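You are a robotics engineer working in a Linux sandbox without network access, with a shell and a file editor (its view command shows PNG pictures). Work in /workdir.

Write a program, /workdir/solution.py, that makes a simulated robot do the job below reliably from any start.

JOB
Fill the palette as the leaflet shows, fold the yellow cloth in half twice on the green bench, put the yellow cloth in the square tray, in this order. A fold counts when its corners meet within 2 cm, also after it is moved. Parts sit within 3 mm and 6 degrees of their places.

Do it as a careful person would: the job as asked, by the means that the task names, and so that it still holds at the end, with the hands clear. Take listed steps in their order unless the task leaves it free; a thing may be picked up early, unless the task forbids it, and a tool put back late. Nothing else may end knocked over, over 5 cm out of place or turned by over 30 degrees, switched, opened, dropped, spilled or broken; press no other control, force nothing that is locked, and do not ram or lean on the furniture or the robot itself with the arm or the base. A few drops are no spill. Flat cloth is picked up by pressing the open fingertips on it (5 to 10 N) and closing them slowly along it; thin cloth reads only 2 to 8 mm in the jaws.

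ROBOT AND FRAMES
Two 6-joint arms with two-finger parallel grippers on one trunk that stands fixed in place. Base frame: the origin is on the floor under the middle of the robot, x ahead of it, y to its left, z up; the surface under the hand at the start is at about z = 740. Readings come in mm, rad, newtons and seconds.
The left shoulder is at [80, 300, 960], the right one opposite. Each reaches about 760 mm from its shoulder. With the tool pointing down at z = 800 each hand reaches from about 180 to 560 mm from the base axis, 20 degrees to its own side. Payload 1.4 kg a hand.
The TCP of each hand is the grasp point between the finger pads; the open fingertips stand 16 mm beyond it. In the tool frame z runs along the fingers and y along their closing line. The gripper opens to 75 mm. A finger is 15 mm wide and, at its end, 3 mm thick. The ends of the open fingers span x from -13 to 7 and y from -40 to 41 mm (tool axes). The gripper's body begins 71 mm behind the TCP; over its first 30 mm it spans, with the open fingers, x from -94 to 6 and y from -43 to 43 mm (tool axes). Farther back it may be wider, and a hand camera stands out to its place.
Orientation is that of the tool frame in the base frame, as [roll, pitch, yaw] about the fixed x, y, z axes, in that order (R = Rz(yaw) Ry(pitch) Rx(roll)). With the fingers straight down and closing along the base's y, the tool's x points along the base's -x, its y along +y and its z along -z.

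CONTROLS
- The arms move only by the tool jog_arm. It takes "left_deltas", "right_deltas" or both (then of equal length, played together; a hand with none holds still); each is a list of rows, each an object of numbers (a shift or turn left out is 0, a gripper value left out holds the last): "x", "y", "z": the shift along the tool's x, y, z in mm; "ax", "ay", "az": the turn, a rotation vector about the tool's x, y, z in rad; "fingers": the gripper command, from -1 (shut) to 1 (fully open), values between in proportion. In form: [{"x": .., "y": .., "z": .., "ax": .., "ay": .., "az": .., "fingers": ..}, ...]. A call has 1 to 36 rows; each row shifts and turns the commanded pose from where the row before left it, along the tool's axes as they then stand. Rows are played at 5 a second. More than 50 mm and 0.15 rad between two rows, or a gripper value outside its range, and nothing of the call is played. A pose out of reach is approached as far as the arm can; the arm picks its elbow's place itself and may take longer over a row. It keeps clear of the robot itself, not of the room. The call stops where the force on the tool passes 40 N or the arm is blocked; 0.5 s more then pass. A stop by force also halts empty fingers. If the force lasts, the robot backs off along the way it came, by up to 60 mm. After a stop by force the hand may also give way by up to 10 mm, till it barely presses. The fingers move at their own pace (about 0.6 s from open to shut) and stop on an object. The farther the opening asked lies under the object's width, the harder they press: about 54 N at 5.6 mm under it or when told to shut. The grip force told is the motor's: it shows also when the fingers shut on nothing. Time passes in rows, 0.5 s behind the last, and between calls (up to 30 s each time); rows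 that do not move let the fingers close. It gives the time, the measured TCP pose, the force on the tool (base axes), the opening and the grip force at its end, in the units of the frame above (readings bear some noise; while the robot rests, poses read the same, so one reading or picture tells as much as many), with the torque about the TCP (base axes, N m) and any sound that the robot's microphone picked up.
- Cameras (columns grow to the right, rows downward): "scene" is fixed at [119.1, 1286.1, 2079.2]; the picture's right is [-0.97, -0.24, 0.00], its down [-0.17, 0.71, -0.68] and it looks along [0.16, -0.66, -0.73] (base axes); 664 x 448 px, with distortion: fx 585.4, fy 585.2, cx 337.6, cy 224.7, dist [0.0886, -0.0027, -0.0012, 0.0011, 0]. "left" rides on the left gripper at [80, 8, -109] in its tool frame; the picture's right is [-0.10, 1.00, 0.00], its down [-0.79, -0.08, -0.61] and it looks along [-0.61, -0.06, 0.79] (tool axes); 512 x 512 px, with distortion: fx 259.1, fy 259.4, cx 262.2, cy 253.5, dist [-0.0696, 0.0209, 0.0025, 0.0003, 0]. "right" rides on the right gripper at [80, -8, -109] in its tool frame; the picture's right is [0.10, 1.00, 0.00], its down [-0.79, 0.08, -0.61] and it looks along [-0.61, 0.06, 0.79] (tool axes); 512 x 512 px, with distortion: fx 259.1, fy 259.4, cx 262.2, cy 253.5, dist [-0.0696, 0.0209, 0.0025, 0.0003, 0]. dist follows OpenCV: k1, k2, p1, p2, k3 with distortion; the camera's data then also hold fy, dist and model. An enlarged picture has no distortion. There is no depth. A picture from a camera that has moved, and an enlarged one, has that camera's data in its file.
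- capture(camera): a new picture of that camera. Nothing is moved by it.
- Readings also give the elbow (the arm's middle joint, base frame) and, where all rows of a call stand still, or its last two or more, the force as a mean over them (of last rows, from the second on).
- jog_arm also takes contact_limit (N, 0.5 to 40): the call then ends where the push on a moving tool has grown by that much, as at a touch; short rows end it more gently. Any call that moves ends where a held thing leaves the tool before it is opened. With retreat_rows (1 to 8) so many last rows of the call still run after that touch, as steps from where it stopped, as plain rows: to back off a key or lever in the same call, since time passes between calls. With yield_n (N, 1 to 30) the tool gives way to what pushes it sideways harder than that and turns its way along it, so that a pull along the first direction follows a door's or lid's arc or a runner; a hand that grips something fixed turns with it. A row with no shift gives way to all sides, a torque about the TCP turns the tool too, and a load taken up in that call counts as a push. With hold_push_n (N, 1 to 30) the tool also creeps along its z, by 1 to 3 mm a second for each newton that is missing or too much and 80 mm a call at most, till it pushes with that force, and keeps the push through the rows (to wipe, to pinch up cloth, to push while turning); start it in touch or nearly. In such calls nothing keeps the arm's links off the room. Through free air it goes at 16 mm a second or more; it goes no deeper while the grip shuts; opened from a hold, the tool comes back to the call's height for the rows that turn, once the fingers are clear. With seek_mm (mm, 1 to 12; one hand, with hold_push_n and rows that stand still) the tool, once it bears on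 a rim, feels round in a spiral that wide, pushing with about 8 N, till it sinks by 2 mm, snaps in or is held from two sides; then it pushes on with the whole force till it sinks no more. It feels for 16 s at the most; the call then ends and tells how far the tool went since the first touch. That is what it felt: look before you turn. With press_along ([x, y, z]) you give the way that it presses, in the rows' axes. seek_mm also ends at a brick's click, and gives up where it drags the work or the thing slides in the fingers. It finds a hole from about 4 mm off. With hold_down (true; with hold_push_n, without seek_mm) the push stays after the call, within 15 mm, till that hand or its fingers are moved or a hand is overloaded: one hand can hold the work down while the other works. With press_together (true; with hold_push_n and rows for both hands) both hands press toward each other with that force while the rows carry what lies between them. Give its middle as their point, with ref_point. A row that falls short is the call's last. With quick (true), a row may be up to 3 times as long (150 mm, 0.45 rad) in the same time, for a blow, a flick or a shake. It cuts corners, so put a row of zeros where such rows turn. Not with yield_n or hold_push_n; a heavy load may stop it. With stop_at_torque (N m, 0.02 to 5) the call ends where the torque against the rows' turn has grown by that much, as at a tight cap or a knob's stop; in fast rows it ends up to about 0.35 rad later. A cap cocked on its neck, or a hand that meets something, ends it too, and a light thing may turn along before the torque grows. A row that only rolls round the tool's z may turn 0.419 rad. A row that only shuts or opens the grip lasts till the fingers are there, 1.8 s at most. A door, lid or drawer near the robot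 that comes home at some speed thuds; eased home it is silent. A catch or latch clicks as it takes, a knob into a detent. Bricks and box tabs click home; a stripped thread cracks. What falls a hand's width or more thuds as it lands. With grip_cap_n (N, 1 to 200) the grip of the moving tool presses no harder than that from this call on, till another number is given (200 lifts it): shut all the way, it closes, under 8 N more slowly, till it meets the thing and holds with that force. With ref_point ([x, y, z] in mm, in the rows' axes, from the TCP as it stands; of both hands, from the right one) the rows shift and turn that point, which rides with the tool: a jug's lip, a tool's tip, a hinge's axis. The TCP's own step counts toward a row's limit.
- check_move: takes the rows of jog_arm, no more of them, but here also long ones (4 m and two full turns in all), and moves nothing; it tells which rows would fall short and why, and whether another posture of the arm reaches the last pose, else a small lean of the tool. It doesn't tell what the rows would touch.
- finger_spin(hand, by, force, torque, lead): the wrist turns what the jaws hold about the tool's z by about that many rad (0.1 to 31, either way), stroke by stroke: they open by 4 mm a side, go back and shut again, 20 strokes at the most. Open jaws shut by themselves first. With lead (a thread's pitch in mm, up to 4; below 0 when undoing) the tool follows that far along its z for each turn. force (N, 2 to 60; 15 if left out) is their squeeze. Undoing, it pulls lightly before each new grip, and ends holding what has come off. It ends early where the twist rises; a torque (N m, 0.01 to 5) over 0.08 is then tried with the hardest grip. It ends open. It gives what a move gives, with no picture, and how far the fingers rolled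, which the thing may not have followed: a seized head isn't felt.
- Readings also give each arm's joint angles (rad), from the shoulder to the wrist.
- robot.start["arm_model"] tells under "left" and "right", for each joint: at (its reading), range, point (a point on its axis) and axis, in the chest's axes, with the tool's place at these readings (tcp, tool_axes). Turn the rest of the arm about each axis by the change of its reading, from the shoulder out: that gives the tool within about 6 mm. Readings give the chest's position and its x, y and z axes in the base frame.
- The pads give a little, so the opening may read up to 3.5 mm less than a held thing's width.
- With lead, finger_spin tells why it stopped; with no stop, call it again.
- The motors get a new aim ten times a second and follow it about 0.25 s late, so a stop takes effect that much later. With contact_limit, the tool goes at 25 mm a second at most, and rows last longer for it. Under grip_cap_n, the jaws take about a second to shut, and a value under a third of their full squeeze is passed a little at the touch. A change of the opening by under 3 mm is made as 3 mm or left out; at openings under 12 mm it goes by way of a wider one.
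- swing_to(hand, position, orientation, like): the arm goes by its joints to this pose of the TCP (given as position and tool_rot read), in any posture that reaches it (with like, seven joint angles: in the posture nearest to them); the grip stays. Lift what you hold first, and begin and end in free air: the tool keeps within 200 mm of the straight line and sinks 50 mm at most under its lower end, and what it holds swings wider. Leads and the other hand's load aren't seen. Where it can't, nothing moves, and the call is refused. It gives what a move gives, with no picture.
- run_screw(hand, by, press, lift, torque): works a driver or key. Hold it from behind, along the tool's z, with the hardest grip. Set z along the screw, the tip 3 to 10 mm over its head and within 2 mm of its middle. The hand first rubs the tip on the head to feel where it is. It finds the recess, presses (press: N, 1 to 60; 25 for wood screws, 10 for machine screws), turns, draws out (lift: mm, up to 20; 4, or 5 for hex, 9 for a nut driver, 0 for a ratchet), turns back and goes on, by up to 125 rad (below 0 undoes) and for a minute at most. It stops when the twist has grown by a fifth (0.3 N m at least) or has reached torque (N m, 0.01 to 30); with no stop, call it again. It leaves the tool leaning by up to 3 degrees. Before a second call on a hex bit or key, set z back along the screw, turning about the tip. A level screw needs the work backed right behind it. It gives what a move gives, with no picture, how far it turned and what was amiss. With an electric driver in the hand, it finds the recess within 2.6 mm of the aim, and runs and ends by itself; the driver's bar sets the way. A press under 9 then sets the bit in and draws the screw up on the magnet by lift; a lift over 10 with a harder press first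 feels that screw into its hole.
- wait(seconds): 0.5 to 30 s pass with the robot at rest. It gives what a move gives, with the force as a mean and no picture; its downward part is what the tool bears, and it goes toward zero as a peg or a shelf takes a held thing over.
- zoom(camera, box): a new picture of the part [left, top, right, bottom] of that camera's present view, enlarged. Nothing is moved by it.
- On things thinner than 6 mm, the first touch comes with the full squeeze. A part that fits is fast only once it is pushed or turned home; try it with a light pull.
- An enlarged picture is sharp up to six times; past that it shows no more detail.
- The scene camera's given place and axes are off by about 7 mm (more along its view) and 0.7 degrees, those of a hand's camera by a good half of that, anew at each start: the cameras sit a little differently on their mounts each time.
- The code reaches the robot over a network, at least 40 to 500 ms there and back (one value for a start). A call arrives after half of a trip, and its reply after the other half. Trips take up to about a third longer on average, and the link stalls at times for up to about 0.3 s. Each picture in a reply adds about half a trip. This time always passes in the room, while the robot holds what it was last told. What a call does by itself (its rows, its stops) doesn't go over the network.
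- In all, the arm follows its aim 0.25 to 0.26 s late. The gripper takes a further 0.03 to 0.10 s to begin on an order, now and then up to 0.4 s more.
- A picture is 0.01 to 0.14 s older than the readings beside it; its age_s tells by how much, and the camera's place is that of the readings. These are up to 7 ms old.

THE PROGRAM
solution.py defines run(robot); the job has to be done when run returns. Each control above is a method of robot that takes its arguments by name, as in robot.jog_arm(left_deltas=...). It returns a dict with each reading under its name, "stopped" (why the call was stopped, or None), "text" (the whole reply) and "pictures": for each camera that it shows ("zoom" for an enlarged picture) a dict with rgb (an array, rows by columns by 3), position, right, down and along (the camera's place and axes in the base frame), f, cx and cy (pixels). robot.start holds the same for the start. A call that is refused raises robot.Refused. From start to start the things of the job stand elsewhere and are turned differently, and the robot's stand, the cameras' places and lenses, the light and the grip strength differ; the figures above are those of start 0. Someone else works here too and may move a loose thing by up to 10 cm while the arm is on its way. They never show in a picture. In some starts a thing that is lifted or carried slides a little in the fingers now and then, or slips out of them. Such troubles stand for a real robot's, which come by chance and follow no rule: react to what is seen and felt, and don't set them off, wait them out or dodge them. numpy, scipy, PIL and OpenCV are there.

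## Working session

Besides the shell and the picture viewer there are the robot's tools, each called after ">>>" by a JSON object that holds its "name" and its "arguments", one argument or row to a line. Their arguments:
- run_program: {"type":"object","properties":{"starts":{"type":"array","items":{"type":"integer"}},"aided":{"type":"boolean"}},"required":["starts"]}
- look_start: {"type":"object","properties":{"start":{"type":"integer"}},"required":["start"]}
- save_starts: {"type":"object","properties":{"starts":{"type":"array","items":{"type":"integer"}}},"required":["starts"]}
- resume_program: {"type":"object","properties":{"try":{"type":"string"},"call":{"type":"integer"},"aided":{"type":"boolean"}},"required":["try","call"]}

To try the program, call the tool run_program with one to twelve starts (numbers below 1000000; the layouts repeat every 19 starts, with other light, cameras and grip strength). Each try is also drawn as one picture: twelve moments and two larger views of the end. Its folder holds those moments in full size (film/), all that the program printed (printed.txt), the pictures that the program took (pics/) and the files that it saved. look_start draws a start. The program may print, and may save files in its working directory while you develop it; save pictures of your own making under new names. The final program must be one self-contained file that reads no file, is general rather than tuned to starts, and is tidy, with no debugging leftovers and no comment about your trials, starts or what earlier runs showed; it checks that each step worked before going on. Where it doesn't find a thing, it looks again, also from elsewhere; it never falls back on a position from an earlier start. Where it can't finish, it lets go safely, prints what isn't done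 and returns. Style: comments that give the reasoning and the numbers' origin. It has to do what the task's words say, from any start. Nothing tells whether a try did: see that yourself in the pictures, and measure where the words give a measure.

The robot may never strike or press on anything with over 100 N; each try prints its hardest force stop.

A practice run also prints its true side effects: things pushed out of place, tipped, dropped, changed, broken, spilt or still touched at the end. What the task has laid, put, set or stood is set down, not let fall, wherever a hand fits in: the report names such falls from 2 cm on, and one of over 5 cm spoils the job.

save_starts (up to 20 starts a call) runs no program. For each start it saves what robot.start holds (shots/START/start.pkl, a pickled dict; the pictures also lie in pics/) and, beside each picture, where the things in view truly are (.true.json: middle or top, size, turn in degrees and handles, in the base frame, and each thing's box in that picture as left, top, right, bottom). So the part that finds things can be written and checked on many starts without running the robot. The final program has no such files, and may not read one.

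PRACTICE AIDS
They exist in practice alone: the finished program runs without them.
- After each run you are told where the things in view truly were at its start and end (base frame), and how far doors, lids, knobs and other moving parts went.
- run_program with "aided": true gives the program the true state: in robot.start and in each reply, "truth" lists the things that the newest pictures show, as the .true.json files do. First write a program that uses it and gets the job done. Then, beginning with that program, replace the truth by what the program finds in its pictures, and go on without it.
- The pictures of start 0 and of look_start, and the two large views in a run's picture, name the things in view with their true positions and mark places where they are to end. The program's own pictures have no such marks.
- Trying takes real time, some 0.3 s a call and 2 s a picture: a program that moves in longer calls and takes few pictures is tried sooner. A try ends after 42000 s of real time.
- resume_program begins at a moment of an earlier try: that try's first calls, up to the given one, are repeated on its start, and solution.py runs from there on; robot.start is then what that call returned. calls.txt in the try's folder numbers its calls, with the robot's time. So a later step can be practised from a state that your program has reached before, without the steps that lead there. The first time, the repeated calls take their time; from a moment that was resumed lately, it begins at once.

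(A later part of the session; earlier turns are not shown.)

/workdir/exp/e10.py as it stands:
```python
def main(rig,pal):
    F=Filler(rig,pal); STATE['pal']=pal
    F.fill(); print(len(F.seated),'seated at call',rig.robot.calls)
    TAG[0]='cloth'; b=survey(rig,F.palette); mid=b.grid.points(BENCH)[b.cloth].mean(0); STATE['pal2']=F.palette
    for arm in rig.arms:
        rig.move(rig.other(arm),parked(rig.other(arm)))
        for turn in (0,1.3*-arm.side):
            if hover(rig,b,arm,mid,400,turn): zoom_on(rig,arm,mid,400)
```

>>> {"name": "run_program", "arguments": {
  "starts": [1,3,5,8,10,15,2,6,12,16],
  "aided": true
}}

```text
start 1: the program ran to its end; ended at 1524 s after 1064 calls; force stops 0; side effects: none; picture: runs/017_start1/film.png
truly, at the start (base frame, mm): china palette middle [305.0, 370.0, 748.0], turned -90.0 degrees; yellow paint pan middle [484.0, 322.0, 758.0], turned -170.0 degrees; orange paint pan middle [430.0, 285.0, 758.0], turned -90.0 degrees; red paint pan middle [592.0, 405.0, 749.0], turned -10.0 degrees; purple paint pan middle [430.0, 474.0, 758.0], turned -90.0 degrees; blue paint pan middle [493.0, 197.0, 749.0], turned -100.0 degrees; green paint pan middle [419.0, 408.0, 758.0], turned -27.0 degrees; brown paint pan middle [500.0, 474.0, 758.0], turned -90.0 degrees; black paint pan middle [384.0, 206.0, 749.0], turned 108.0 degrees; yellow cloth middle [409.0, 96.0, 759.0], its own corners [[344.0, 115.0, 741.0], [392.0, 9.0, 741.0], [441.0, 2.0, 741.0], [482.0, 211.0, 775.0]], 27% lying open; green bench top [600.0, 300.0, 740.0], turned -90.0 degrees; square tray top [333.0, -149.0, 745.0], turned -85.0 degrees; square tray middle [333.0, -149.0, 755.0], turned -85.0 degrees; pan board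 middle [465.0, 380.0, 744.0], turned -90.0 degrees
truly, at the end (base frame, mm): china palette middle [305.0, 370.0, 748.0], turned -90.0 degrees; yellow paint pan middle [337.0, 447.0, 757.0], turned -90.0 degrees; orange paint pan middle [337.0, 413.0, 757.0], turned 90.0 degrees; red paint pan middle [337.0, 379.0, 757.0], turned 90.0 degrees; purple paint pan middle [337.0, 345.0, 757.0], turned 90.0 degrees; blue paint pan middle [273.0, 447.0, 757.0], turned -90.0 degrees; green paint pan middle [272.0, 412.0, 757.0], turned 90.0 degrees; brown paint pan middle [273.0, 379.0, 757.0], turned 90.0 degrees; black paint pan middle [273.0, 344.0, 757.0], turned 90.0 degrees; yellow cloth middle [561.0, -167.0, 755.0], its own corners [[514.0, -218.0, 742.0], [593.0, -251.0, 742.0], [584.0, -186.0, 741.0], [511.0, -34.0, 771.0]], 32% lying open; green bench top [600.0, 300.0, 740.0], turned -90.0 degrees; square tray top [333.0, -149.0, 745.0], turned -85.0 degrees; pan board middle [465.0, 380.0, 744.0], turned -90.0 degrees; palette leaflet middle [774.0, 343.0, 873.0], turned -92.0 degrees
EXC GiveUp("the hand can't get at the cloth") [('main', 1510), ('fill', 1421), ('take_stock', 1290), ('draw_cloth_aside', 909)]
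real 6418 1523.1

start 3: the program ran to its end; ended at 599 s after 506 calls; force stops 0; side effects: none; picture: runs/017_start3/film.png
truly, at the start (base frame, mm): china palette middle [309.0, 355.0, 748.0], turned -91.0 degrees; yellow paint pan middle [500.0, 411.0, 758.0], turned -90.0 degrees; orange paint pan middle [378.0, 204.0, 749.0], turned 113.0 degrees; red paint pan middle [500.0, 348.0, 758.0], turned 0.0 degrees; purple paint pan middle [437.0, 459.0, 758.0], turned -100.0 degrees; blue paint pan middle [539.0, 290.0, 757.0], turned 59.0 degrees; green paint pan middle [430.0, 411.0, 758.0], turned 0.0 degrees; brown paint pan middle [524.0, 524.0, 753.0], turned -38.0 degrees; black paint pan middle [412.0, 355.0, 758.0], turned -69.0 degrees; yellow cloth middle [451.0, 120.0, 758.0], its own corners [[390.0, 145.0, 741.0], [445.0, 54.0, 741.0], [492.0, 32.0, 741.0], [565.0, 212.0, 741.0]], 25% lying open; green bench top [600.0, 300.0, 740.0], turned -90.0 degrees; square tray top [329.0, -214.0, 745.0], turned -93.0 degrees; pan board middle [465.0, 380.0, 744.0], turned -90.0 degrees; square tray middle [329.0, -214.0, 755.0], turned -93.0 degrees
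truly, at the end (base frame, mm): china palette middle [309.0, 355.0, 748.0], turned -91.0 degrees; yellow paint pan middle [343.0, 432.0, 757.0], turned -91.0 degrees; orange paint pan middle [341.0, 398.0, 757.0], turned 89.0 degrees; red paint pan middle [341.0, 363.0, 757.0], turned -91.0 degrees; purple paint pan middle [341.0, 330.0, 757.0], turned 89.0 degrees; blue paint pan middle [278.0, 433.0, 757.0], turned 89.0 degrees; green paint pan middle [277.0, 399.0, 757.0], turned 89.0 degrees; brown paint pan middle [524.0, 524.0, 753.0], turned -85.0 degrees; yellow cloth middle [451.0, 120.0, 758.0], its own corners [[390.0, 145.0, 741.0], [445.0, 54.0, 741.0], [492.0, 32.0, 741.0], [565.0, 212.0, 741.0]], 25% lying open; green bench top [600.0, 300.0, 740.0], turned -90.0 degrees; square tray top [329.0, -214.0, 745.0], turned -93.0 degrees; pan board middle [465.0, 380.0, 744.0], turned -90.0 degrees; palette leaflet middle [746.0, 364.0, 873.0], turned -96.0 degrees; square tray middle [329.0, -214.0, 755.0], turned -93.0 degrees
EXC GiveUp("a pan isn't where it was") [('main', 1510), ('fill', 1432)]
real 2087 598.5

start 5: the program ran to its end; ended at 887 s after 617 calls; force stops 0; side effects: none; picture: runs/017_start5/film.png
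truly, at the start (base frame, mm): china palette middle [253.0, 338.0, 748.0], turned -92.0 degrees; yellow paint pan middle [462.0, 268.0, 758.0], turned -134.0 degrees; orange paint pan middle [346.0, 264.0, 758.0], turned -5.0 degrees; red paint pan middle [519.0, 400.0, 749.0], turned -32.0 degrees; purple paint pan middle [366.0, 477.0, 758.0], turned -63.0 degrees; blue paint pan middle [434.0, 193.0, 749.0], turned 163.0 degrees; green paint pan middle [380.0, 411.0, 758.0], turned 0.0 degrees; brown paint pan middle [422.0, 510.0, 755.0], turned 173.0 degrees; black paint pan middle [356.0, 349.0, 758.0], turned -28.0 degrees; yellow cloth middle [343.0, 103.0, 761.0], its own corners [[262.0, 130.0, 741.0], [328.0, 41.0, 741.0], [386.0, 19.0, 741.0], [416.0, 233.0, 741.0]], 26% lying open; green bench top [550.0, 300.0, 740.0], turned -90.0 degrees; square tray top [299.0, -238.0, 745.0], turned -75.0 degrees; pan board middle [415.0, 380.0, 744.0], turned -90.0 degrees; square tray middle [299.0, -238.0, 755.0], turned -75.0 degrees; palette leaflet middle [706.0, 423.0, 873.0], turned -79.0 degrees
truly, at the end (base frame, mm): china palette middle [253.0, 338.0, 748.0], turned -92.0 degrees; yellow paint pan middle [287.0, 413.0, 757.0], turned 88.0 degrees; orange paint pan middle [286.0, 379.0, 757.0], turned -92.0 degrees; red paint pan middle [284.0, 346.0, 757.0], turned 88.0 degrees; purple paint pan middle [283.0, 311.0, 757.0], turned 88.0 degrees; blue paint pan middle [223.0, 416.0, 757.0], turned -92.0 degrees; green paint pan middle [223.0, 381.0, 757.0], turned -92.0 degrees; brown paint pan middle [422.0, 510.0, 755.0], turned 173.0 degrees; black paint pan middle [220.0, 313.0, 757.0], turned -92.0 degrees; yellow cloth middle [603.0,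 -302.0, 757.0], its own corners [[528.0, -234.0, 748.0], [555.0, -309.0, 741.0], [713.0, -338.0, 741.0], [559.0, -308.0, 741.0]], 24% lying open; green bench top [550.0, 300.0, 740.0], turned -90.0 degrees; square tray top [299.0, -238.0, 745.0], turned -75.0 degrees; palette leaflet middle [701.0, 443.0, 873.0], turned -83.0 degrees; pan board middle [415.0, 380.0, 744.0], turned -90.0 degrees; square tray middle [299.0, -238.0, 755.0], turned -75.0 degrees
EXC GiveUp("the hand can't get at the cloth") [('main', 1510), ('fill', 1421), ('take_stock', 1290), ('draw_cloth_aside', 909)]
real 3507 886.8

start 8: the program ran to its end; ended at 796 s after 500 calls; force stops 0; side effects: none; picture: runs/017_start8/film.png
truly, at the start (base frame, mm): china palette middle [255.0, 270.0, 748.0], turned -90.0 degrees; yellow paint pan middle [446.0, 102.0, 749.0], turned 180.0 degrees; orange paint pan middle [346.0, 114.0, 749.0], turned -44.0 degrees; red paint pan middle [503.0, 118.0, 749.0], turned 56.0 degrees; purple paint pan middle [445.0, 316.0, 758.0], turned -69.0 degrees; blue paint pan middle [558.0, 241.0, 749.0], turned -107.0 degrees; green paint pan middle [380.0, 311.0, 758.0], turned 0.0 degrees; brown paint pan middle [427.0, 408.0, 756.0], turned 155.0 degrees; black paint pan middle [371.0, 184.0, 758.0], turned -48.0 degrees; yellow cloth middle [355.0, -61.0, 761.0], its own corners [[290.0, -44.0, 741.0], [344.0, -129.0, 741.0], [399.0, -145.0, 741.0], [397.0, 47.0, 770.0]], 23% lying open; green bench top [550.0, 200.0, 740.0], turned -90.0 degrees; square tray top [298.0, -308.0, 745.0], turned -89.0 degrees; pan board middle [415.0, 280.0, 744.0], turned -90.0 degrees; square tray middle [298.0, -308.0, 755.0], turned -89.0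 degrees; palette leaflet middle [731.0, 235.0, 873.0], turned -99.0 degrees
truly, at the end (base frame, mm): china palette middle [255.0, 270.0, 748.0], turned -90.0 degrees; yellow paint pan middle [287.0, 347.0, 757.0], turned 90.0 degrees; orange paint pan middle [287.0, 313.0, 757.0], turned -90.0 degrees; red paint pan middle [287.0, 279.0, 757.0], turned 90.0 degrees; purple paint pan middle [287.0, 245.0, 757.0], turned -90.0 degrees; blue paint pan middle [223.0, 347.0, 757.0], turned 90.0 degrees; green paint pan middle [223.0, 313.0, 757.0], turned -90.0 degrees; brown paint pan middle [223.0, 279.0, 757.0], turned 90.0 degrees; black paint pan middle [224.0, 245.0, 757.0], turned -90.0 degrees; yellow cloth middle [452.0, -77.0, 758.0], its own corners [[336.0, -21.0, 742.0], [327.0, -143.0, 741.0], [523.0, -193.0, 741.0], [513.0, 7.0, 749.0]], 33% lying open; green bench top [550.0, 200.0, 740.0], turned -90.0 degrees; square tray top [298.0, -308.0, 745.0], turned -89.0 degrees; square tray middle [298.0, -308.0, 755.0], turned -89.0 degrees; pan board middle [415.0, 280.0, 744.0], turned -90.0 degrees
8 seated at call 472
real 2741 794.8

start 10: the program ran to its end; ended at 857 s after 675 calls; force stops 0; side effects: none; picture: runs/017_start10/film.png
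truly, at the start (base frame, mm): china palette middle [360.0, 318.0, 748.0], turned -90.0 degrees; yellow paint pan middle [613.0, 333.0, 753.0], turned -176.0 degrees; orange paint pan middle [447.0, 168.0, 749.0], turned -30.0 degrees; red paint pan middle [640.0, 296.0, 749.0], turned 178.0 degrees; purple paint pan middle [573.0, 380.0, 758.0], turned 86.0 degrees; blue paint pan middle [591.0, 165.0, 749.0], turned -60.0 degrees; green paint pan middle [516.0, 146.0, 749.0], turned 19.0 degrees; brown paint pan middle [479.0, 460.0, 755.0], turned 32.0 degrees; black paint pan middle [474.0, 332.0, 758.0], turned -102.0 degrees; yellow cloth middle [508.0, -8.0, 766.0], its own corners [[425.0, -3.0, 741.0], [488.0, -82.0, 741.0], [539.0, -84.0, 741.0], [587.0, 113.0, 741.0]], 24% lying open; green bench top [650.0, 250.0, 740.0], turned -90.0 degrees; square tray top [422.0, -273.0, 745.0], turned -86.0 degrees; square tray middle [422.0, -273.0, 755.0], turned -86.0 degrees
truly, at the end (base frame, mm): china palette middle [360.0, 318.0, 748.0], turned -90.0 degrees; yellow paint pan middle [613.0, 333.0, 753.0], turned -176.0 degrees; orange paint pan middle [393.0, 360.0, 757.0], turned -90.0 degrees; red paint pan middle [640.0, 296.0, 749.0], turned 178.0 degrees; purple paint pan middle [573.0, 380.0, 758.0], turned 86.0 degrees; blue paint pan middle [591.0, 165.0, 749.0], turned -60.0 degrees; green paint pan middle [516.0, 146.0, 749.0], turned 19.0 degrees; brown paint pan middle [479.0, 460.0, 755.0], turned 32.0 degrees; black paint pan middle [474.0, 332.0, 758.0], turned -102.0 degrees; yellow cloth middle [404.0, -57.0, 756.0], its own corners [[369.0, -39.0, 744.0], [417.0, -130.0, 741.0], [398.0, -130.0, 745.0], [454.0, 5.0, 741.0]], 22%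 lying open; green bench top [650.0, 250.0, 740.0], turned -90.0 degrees; square tray top [422.0, -273.0, 745.0], turned -86.0 degrees; pan board middle [515.0, 330.0, 744.0], turned -90.0 degrees; square tray middle [422.0, -273.0, 755.0], turned -86.0 degrees; blue t-shirt middle [631.0, 838.0, 772.0], its own corners (two of the hem, then the upper outer ends) [[636.0, 759.0, 741.0], [627.0, 831.0, 741.0], [729.0, 887.0, 741.0], [554.0, 783.0, 741.0]], the middle of its top edge [653.0, 922.0, 745.0], 21% lying open
EXC GiveUp('stopped in row 25 (left hand): the arm was blocked; the commanded pose is now the measured one') [('main', 1510), ('fill', 1432)]
real 3303 856.5

start 15: the program ran to its end; ended at 1380 s after 735 calls; force stops 0; side effects: none; picture: runs/017_start15/film.png
truly, at the start (base frame, mm): china palette middle [254.0, 374.0, 748.0], turned -88.0 degrees; yellow paint pan middle [490.0, 409.0, 757.0], turned 120.0 degrees; orange paint pan middle [352.0, 209.0, 749.0], turned 170.0 degrees; red paint pan middle [450.0, 348.0, 758.0], turned 0.0 degrees; purple paint pan middle [395.0, 475.0, 758.0], turned -107.0 degrees; blue paint pan middle [477.0, 278.0, 758.0], turned 24.0 degrees; green paint pan middle [403.0, 286.0, 758.0], turned -10.0 degrees; brown paint pan middle [464.0, 471.0, 758.0], turned 147.0 degrees; black paint pan middle [380.0, 348.0, 758.0], turned -90.0 degrees; yellow cloth middle [345.0, 78.0, 758.0], its own corners [[277.0, 91.0, 741.0], [349.0, 11.0, 741.0], [414.0, 2.0, 741.0], [381.0, 234.0, 748.0]], 32% lying open; green bench top [550.0, 300.0, 740.0], turned -90.0 degrees; square tray top [303.0, -166.0, 745.0], turned -74.0 degrees; pan board middle [415.0, 380.0, 744.0], turned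 -90.0 degrees; square tray middle [303.0, -166.0, 755.0], turned -74.0 degrees; palette leaflet middle [702.0, 286.0, 873.0], turned -98.0 degrees
truly, at the end (base frame, mm): china palette middle [254.0, 374.0, 748.0], turned -88.0 degrees; yellow paint pan middle [284.0, 452.0, 757.0], turned 93.0 degrees; orange paint pan middle [285.0, 418.0, 757.0], turned -89.0 degrees; red paint pan middle [285.0, 384.0, 757.0], turned -88.0 degrees; purple paint pan middle [287.0, 350.0, 757.0], turned 92.0 degrees; blue paint pan middle [220.0, 450.0, 757.0], turned 91.0 degrees; green paint pan middle [220.0, 416.0, 757.0], turned 92.0 degrees; brown paint pan middle [222.0, 383.0, 757.0], turned -89.0 degrees; black paint pan middle [223.0, 348.0, 757.0], turned 92.0 degrees; yellow cloth middle [563.0, -299.0, 755.0], its own corners [[601.0, -215.0, 741.0], [544.0, -371.0, 741.0], [555.0, -398.0, 742.0], [664.0, -260.0, 741.0]], 23% lying open; green bench top [550.0, 300.0, 740.0], turned -90.0 degrees; square tray top [303.0, -166.0, 745.0], turned -74.0 degrees; pan board middle [415.0, 380.0, 744.0], turned -90.0 degrees; square tray middle [303.0, -166.0, 755.0], turned -74.0 degrees
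EXC GiveUp("the hand can't get at the cloth") [('main', 1510), ('fill', 1421), ('take_stock', 1290), ('draw_cloth_aside', 909)]
real 5133 1379.4

start 2: the program ran to its end; ended at 2895 s after 2254 calls; force stops 0; side effects: none; picture: runs/017_start2/film.png
truly, at the start (base frame, mm): china palette middle [308.0, 375.0, 748.0], turned -95.0 degrees; yellow paint pan middle [577.0, 383.0, 749.0], turned 132.0 degrees; orange paint pan middle [397.0, 215.0, 749.0], turned -163.0 degrees; red paint pan middle [500.0, 348.0, 758.0], turned 0.0 degrees; purple paint pan middle [479.0, 419.0, 758.0], turned -91.0 degrees; blue paint pan middle [472.0, 226.0, 749.0], turned -121.0 degrees; green paint pan middle [441.0, 356.0, 758.0], turned 65.0 degrees; brown paint pan middle [548.0, 498.0, 754.0], turned 169.0 degrees; black paint pan middle [314.0, 205.0, 749.0], turned 27.0 degrees; yellow cloth middle [431.0, 45.0, 760.0], its own corners [[369.0, 46.0, 741.0], [443.0, -25.0, 741.0], [477.0, -25.0, 741.0], [461.0, 190.0, 741.0]], 28% lying open; green bench top [600.0, 300.0, 740.0], turned -90.0 degrees; square tray top [325.0, -214.0, 745.0], turned -85.0 degrees; square tray middle [325.0, -214.0, 755.0], turned -85.0 degrees; pan board middle [465.0, 380.0, 744.0], turned -90.0 degrees
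truly, at the end (base frame, mm): china palette middle [308.0, 375.0, 748.0], turned -95.0 degrees; yellow paint pan middle [285.0, 565.0, 749.0], turned 50.0 degrees; orange paint pan middle [344.0, 415.0, 757.0], turned -95.0 degrees; red paint pan middle [500.0, 348.0, 758.0], turned 0.0 degrees; purple paint pan middle [479.0, 419.0, 758.0], turned -91.0 degrees; blue paint pan middle [472.0, 226.0, 749.0], turned -121.0 degrees; green paint pan middle [441.0, 356.0, 758.0], turned 65.0 degrees; brown paint pan middle [548.0, 498.0, 754.0], turned 169.0 degrees; black paint pan middle [314.0, 205.0, 749.0], turned 27.0 degrees; yellow cloth middle [431.0, 45.0, 760.0], its own corners [[369.0, 46.0, 741.0], [443.0, -25.0, 741.0], [477.0, -25.0, 741.0], [461.0, 190.0, 741.0]], 28% lying open; green bench top [600.0, 300.0, 740.0], turned -90.0 degrees; square tray top [325.0, -214.0, 745.0], turned -85.0 degrees; pan board middle [465.0, 380.0, 744.0], turned -90.0 degrees; square tray middle [325.0, -214.0, 755.0], turned -85.0 degrees
EXC GiveUp("a pan isn't where it was") [('main', 1510), ('fill', 1432)]
real 8583 2892.6

start 6: the program ran to its end; ended at 506 s after 355 calls; force stops 0; side effects: none; picture: runs/017_start6/film.png
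truly, at the start (base frame, mm): china palette middle [308.0, 319.0, 748.0], turned -83.0 degrees; yellow paint pan middle [583.0, 380.0, 749.0], turned 164.0 degrees; orange paint pan middle [419.0, 216.0, 749.0], turned -5.0 degrees; red paint pan middle [509.0, 373.0, 758.0], turned 118.0 degrees; purple paint pan middle [517.0, 426.0, 758.0], turned -71.0 degrees; blue paint pan middle [560.0, 216.0, 749.0], turned -49.0 degrees; green paint pan middle [430.0, 411.0, 758.0], turned 0.0 degrees; brown paint pan middle [503.0, 499.0, 758.0], turned 125.0 degrees; black paint pan middle [433.0, 314.0, 758.0], turned 170.0 degrees; yellow cloth middle [404.0, 81.0, 760.0], its own corners [[336.0, 107.0, 741.0], [390.0, 15.0, 741.0], [444.0, -7.0, 741.0], [530.0, 174.0, 741.0]], 25% lying open; green bench top [600.0, 300.0, 740.0], turned -90.0 degrees; square tray top [339.0, -134.0, 745.0], turned -94.0 degrees; square tray middle [339.0, -134.0, 755.0], turned -94.0 degrees; pan board middle [465.0, 380.0, 744.0], turned -90.0 degrees
truly, at the end (base frame, mm): china palette middle [308.0, 319.0, 748.0], turned -83.0 degrees; yellow paint pan middle [331.0, 399.0, 757.0], turned -84.0 degrees; orange paint pan middle [335.0, 365.0, 757.0], turned -83.0 degrees; red paint pan middle [339.0, 331.0, 757.0], turned -83.0 degrees; purple paint pan middle [343.0, 297.0, 757.0], turned 97.0 degrees; blue paint pan middle [267.0, 392.0, 757.0], turned 97.0 degrees; green paint pan middle [271.0, 358.0, 757.0], turned -83.0 degrees; brown paint pan middle [275.0, 324.0, 757.0], turned -83.0 degrees; black paint pan middle [279.0, 290.0, 757.0], turned 96.0 degrees; yellow cloth middle [404.0, 81.0, 760.0], its own corners [[336.0, 107.0, 741.0], [390.0, 15.0, 741.0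], [444.0, -7.0, 741.0], [530.0, 174.0, 741.0]], 25% lying open; green bench top [600.0, 300.0, 740.0], turned -90.0 degrees; square tray top [339.0, -134.0, 745.0], turned -94.0 degrees; square tray middle [339.0, -134.0, 755.0], turned -94.0 degrees; pan board middle [465.0, 380.0, 744.0], turned -90.0 degrees
8 seated at call 326
real 1747 505.3

start 12: the program ran to its end; ended at 426 s after 307 calls; force stops 0; side effects: none; picture: runs/017_start12/film.png
truly, at the start (base frame, mm): china palette middle [255.0, 270.0, 748.0], turned -90.0 degrees; yellow paint pan middle [454.0, 303.0, 758.0], turned -136.0 degrees; orange paint pan middle [328.0, 104.0, 749.0], turned -169.0 degrees; red paint pan middle [557.0, 272.0, 749.0], turned 106.0 degrees; purple paint pan middle [368.0, 359.0, 758.0], turned -37.0 degrees; blue paint pan middle [499.0, 251.0, 753.0], turned -172.0 degrees; green paint pan middle [416.0, 96.0, 749.0], turned -173.0 degrees; brown paint pan middle [475.0, 384.0, 758.0], turned 85.0 degrees; black paint pan middle [265.0, 123.0, 749.0], turned -82.0 degrees; yellow cloth middle [399.0, -57.0, 758.0], its own corners [[338.0, -26.0, 741.0], [393.0, -121.0, 741.0], [434.0, -146.0, 741.0], [507.0, 41.0, 742.0]], 25% lying open; green bench top [550.0, 200.0, 740.0], turned -90.0 degrees; square tray top [292.0, -349.0, 745.0], turned -83.0 degrees; square tray middle [292.0, -349.0, 755.0], turned -83.0 degrees; pan board middle [415.0, 280.0, 744.0], turned -90.0 degrees
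truly, at the end (base frame, mm): china palette middle [255.0, 270.0, 748.0], turned -90.0 degrees; yellow paint pan middle [287.0, 347.0, 757.0], turned 90.0 degrees; orange paint pan middle [287.0, 313.0, 757.0], turned 90.0 degrees; red paint pan middle [287.0, 279.0, 757.0], turned 90.0 degrees; purple paint pan middle [288.0, 245.0, 757.0], turned -90.0 degrees; blue paint pan middle [223.0, 347.0, 757.0], turned 90.0 degrees; green paint pan middle [224.0, 313.0, 757.0], turned 90.0 degrees; brown paint pan middle [223.0, 279.0, 757.0], turned -90.0 degrees; black paint pan middle [224.0, 245.0, 757.0], turned -90.0 degrees; yellow cloth middle [399.0, -57.0, 758.0], its own corners [[338.0, -26.0, 741.0], [393.0, -121.0, 741.0], [434.0, -146.0, 741.0], [507.0, 41.0, 742.0]], 25% lying open; green bench top [550.0, 200.0, 740.0], turned -90.0 degrees; square tray top [292.0, -349.0, 745.0], turned -83.0 degrees; pan board middle [415.0, 280.0, 744.0], turned -90.0 degrees; square tray middle [292.0, -349.0, 755.0], turned -83.0 degrees
8 seated at call 281
real 1499 425.5

start 16: the program ran to its end; ended at 558 s after 342 calls; force stops 0; side effects: none; picture: runs/017_start16/film.png
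truly, at the start (base frame, mm): china palette middle [355.0, 309.0, 748.0], turned -91.0 degrees; yellow paint pan middle [643.0, 360.0, 749.0], turned 142.0 degrees; orange paint pan middle [454.0, 265.0, 758.0], turned -107.0 degrees; red paint pan middle [525.0, 361.0, 758.0], turned -42.0 degrees; purple paint pan middle [473.0, 458.0, 758.0], turned -123.0 degrees; blue paint pan middle [543.0, 240.0, 758.0], turned -95.0 degrees; green paint pan middle [520.0, 179.0, 749.0], turned 113.0 degrees; brown paint pan middle [563.0, 464.0, 755.0], turned 175.0 degrees; black paint pan middle [448.0, 165.0, 749.0], turned 49.0 degrees; yellow cloth middle [425.0, -11.0, 760.0], its own corners [[358.0, 8.0, 741.0], [421.0, -82.0, 741.0], [465.0, -92.0, 741.0], [516.0, 102.0, 744.0]], 23% lying open; green bench top [650.0, 250.0, 740.0], turned -90.0 degrees; square tray top [412.0, -235.0, 745.0], turned -93.0 degrees; pan board middle [516.0, 337.0, 744.0], turned -95.0 degrees; square tray middle [412.0, -235.0, 755.0], turned -93.0 degrees
truly, at the end (base frame, mm): china palette middle [355.0, 309.0, 748.0], turned -91.0 degrees; yellow paint pan middle [389.0, 385.0, 757.0], turned 88.0 degrees; orange paint pan middle [389.0, 351.0, 757.0], turned 89.0 degrees; red paint pan middle [388.0, 318.0, 757.0], turned 89.0 degrees; purple paint pan middle [386.0, 283.0, 757.0], turned 89.0 degrees; blue paint pan middle [325.0, 387.0, 757.0], turned 89.0 degrees; green paint pan middle [324.0, 353.0, 757.0], turned -91.0 degrees; brown paint pan middle [323.0, 319.0, 757.0], turned 89.0 degrees; black paint pan middle [323.0, 285.0, 757.0], turned -92.0 degrees; yellow cloth middle [425.0, -11.0, 760.0], its own corners [[358.0, 8.0, 741.0], [421.0, -82.0,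 741.0], [465.0, -92.0, 741.0], [516.0, 102.0, 744.0]], 23% lying open; green bench top [650.0, 250.0, 740.0], turned -90.0 degrees; square tray top [412.0, -235.0, 745.0], turned -93.0 degrees; square tray middle [412.0, -235.0, 755.0], turned -93.0 degrees; pan board middle [516.0, 337.0, 744.0], turned -95.0 degrees
8 seated at call 316
real 1936 556.5
```

```bash
cd /workdir; for s in 1 2 3 5 8 10 15 6 16; do echo == $s; grep -v "^   \|^  down\|^place" runs/017_start$s/notes.txt | cut -c1-130 | head -11; done
```

```text
== 1
stock 7 161.5 90 
aside left [382.  96. 740.] [112.  -66.1   0. ]
stock 8 231.9 141 
TROUBLE a pan isn't where it was 214 62
stock 5 356.4 251 
TROUBLE check ['orange', 'yellow', 'purple', 'red', 'green', 'blue', 'brown']
stock 0 540.5 412
aside left [556.  51. 740.] [-128.7   18.3    0. ]
stock 0 615.4 443
aside left [439.  72. 740.] [99.9 -3.3  0. ]
stock 0 675.5 485
== 2
stock 8 177.7 87 
TROUBLE a pan isn't where it was 112 37
stock 7 247.2 151 
shift yellow [577.2 387.4 749.2] to [298. 558. 740.] axis 0 up 1.0 1.0 lean 14 14 call 151
shift yellow [299.2 561.2 751. ] to [286. 567. 740.] axis 0 up 1.0 1.0 lean 1 0 call 169
shift yellow [286.3 569.  751.2] to [286. 567. 740.] axis 0 up 1.0 1.0 lean 1 0 call 183
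shift yellow [285.9 567.7 751.1] to [286. 567. 740.] axis 0 up 1.0 1.0 lean 1 0 call 198
shift yellow [286.7 569.5 751.4] to [286. 567. 740.] axis 0 up 1.0 1.0 lean 1 0 call 214
shift yellow [286.9 568.1 751.3] to [286. 567. 740.] axis 0 up 1.0 1.0 lean 1 0 call 229
shift yellow [286.2 568.5 751.2] to [286. 567. 740.] axis 0 up 1.0 1.0 lean 1 0 call 244
shift yellow [286.6 568.4 751.3] to [286. 567. 740.] axis 0 up 1.0 1.0 lean 1 0 call 258
== 3
stock 8 90.8 57 
shift blue [541.3 292.  755. ] to [319. 534. 740.] axis 0 up 0.91 1.0 lean 15 26 call 168
shift None [525.2 530.2 753. ] to [319. 534. 740.] axis 1 up 0.0 0.0 lean 0 0 call 236
TROUBLE a pan isn't where it was 239 61
stock 1 350.6 279 
shift None [525.  529.7 753. ] to [319. 534. 740.] axis 1 up 0.0 0.0 lean 0 0 call 279
TROUBLE a pan isn't where it was 282 78
stock 1 388.1 316 
shift None [524.6 530.3 753. ] to [319. 534. 740.] axis 1 up 0.0 0.0 lean 0 0 call 316
TROUBLE a pan isn't where it was 319 93
stock 1 425.9 354 
== 5
stock 7 169.9 103 
aside left [403. 150. 740.] [ 92.1 -91.7   0. ]
stock 8 232.8 148 
TROUBLE the palette isn't where it was 289 79
stock 2 445.7 322 
TROUBLE a pose is out of reach 345 98
stock 1 543.9 394 
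aside right [478.  48. 740.] [  66.6 -111.7    0. ]
stock 1 617.9 441 
aside right [430.  -6. 740.] [ 92.1 -91.7   0. ]
stock 1 682.5 481 
== 8
stock 8 165.7 79 
  call 161 jog_arm stopped in row 5 (left hand): the held thing left the tool; the commanded pose is now the measured one [('stopp
TROUBLE stopped in row 5 (left hand): the held thing left the tool; the commanded pose is now the measured one 161 46
stock 5 334.0 197 
TROUBLE the red pan is missing 197 62
stock 5 385.8 233 
TROUBLE the red pan is missing 233 78
stock 4 471.4 289 
aside right [400. -33. 740.] [124.8 -36.3   0. ]
stock 5 548.9 330 
shift None [498.1 141.6 753. ] to [337.  87. 740.] axis 1 up 0.0 0.89 lean 29 34 call 330
== 10
  call 75 jog_arm stopped in row 32 (left hand): the arm was blocked; the commanded pose is now the measured one [('stopped in row
TROUBLE stopped in row 32 (left hand): the arm was blocked; the commanded pose is now the measured one 75 24
  call 112 jog_arm stopped in row 32 (left hand): the arm was blocked; the commanded pose is now the measured one [('stopped in ro
TROUBLE stopped in row 32 (left hand): the arm was blocked; the commanded pose is now the measured one 112 38
stock 7 285.1 209 
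aside right [517. -21. 740.] [-82.1 -57.2   0. ]
stock 7 403.8 295 
aside right [418. -84. 740.] [129.9  -4.3   0. ]
stock 8 491.9 360 
shift None [616.  333.7 753. ] to [352. 492. 740.] axis 1 up 0.0 0.0 lean 20 20 call 389
TROUBLE a pan isn't where it was 394 114
== 15
stock 7 187.8 88 
aside left [379. 126. 740.] [112.  -66.1   0. ]
stock 8 278.4 138 
TROUBLE the palette isn't where it was 281 81
stock 2 541.8 318 
TROUBLE check ['orange', 'yellow', 'purple', 'red', 'green', 'blue', 'brown']
stock 0 687.1 416
aside left [490.  48. 740.] [-128.7   18.3    0. ]
stock 0 771.5 450
aside left [358.  57. 740.] [124.8 -36.3   0. ]
stock 0 830.2 478
== 6
stock 8 174.0 95 
TROUBLE the palette isn't where it was 237 65
stock 2 401.8 273 
== 16
stock 8 178.8 91 
shift yellow [643.4 360.9 749.3] to [355. 489. 740.] axis 1 up 1.0 1.0 lean 27 29 call 119
shift orange [563.6 465.5 754.9] to [355. 489. 740.] axis 1 up 0.93 1.0 lean 31 23 call 274
```

```bash
cd /workdir; wc -l src/*.py exp/dev.py exp/cl.py exp/e9.py exp/e10.py; cat mk.sh
```

```text
  325 src/10_base.py
  163 src/20_view.py
  243 src/30_calib.py
  184 src/35_bench.py
  220 src/40_pans.py
  297 src/45_fill.py
   75 exp/dev.py
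   36 exp/cl.py
   24 exp/e9.py
    8 exp/e10.py
 1575 total
#!/bin/sh
# dev build: sources + dev helpers + experiment
cd /workdir; cat src/[1-8]*.py exp/dev.py "$@" > solution.py; python3 -m py_compile solution.py
```

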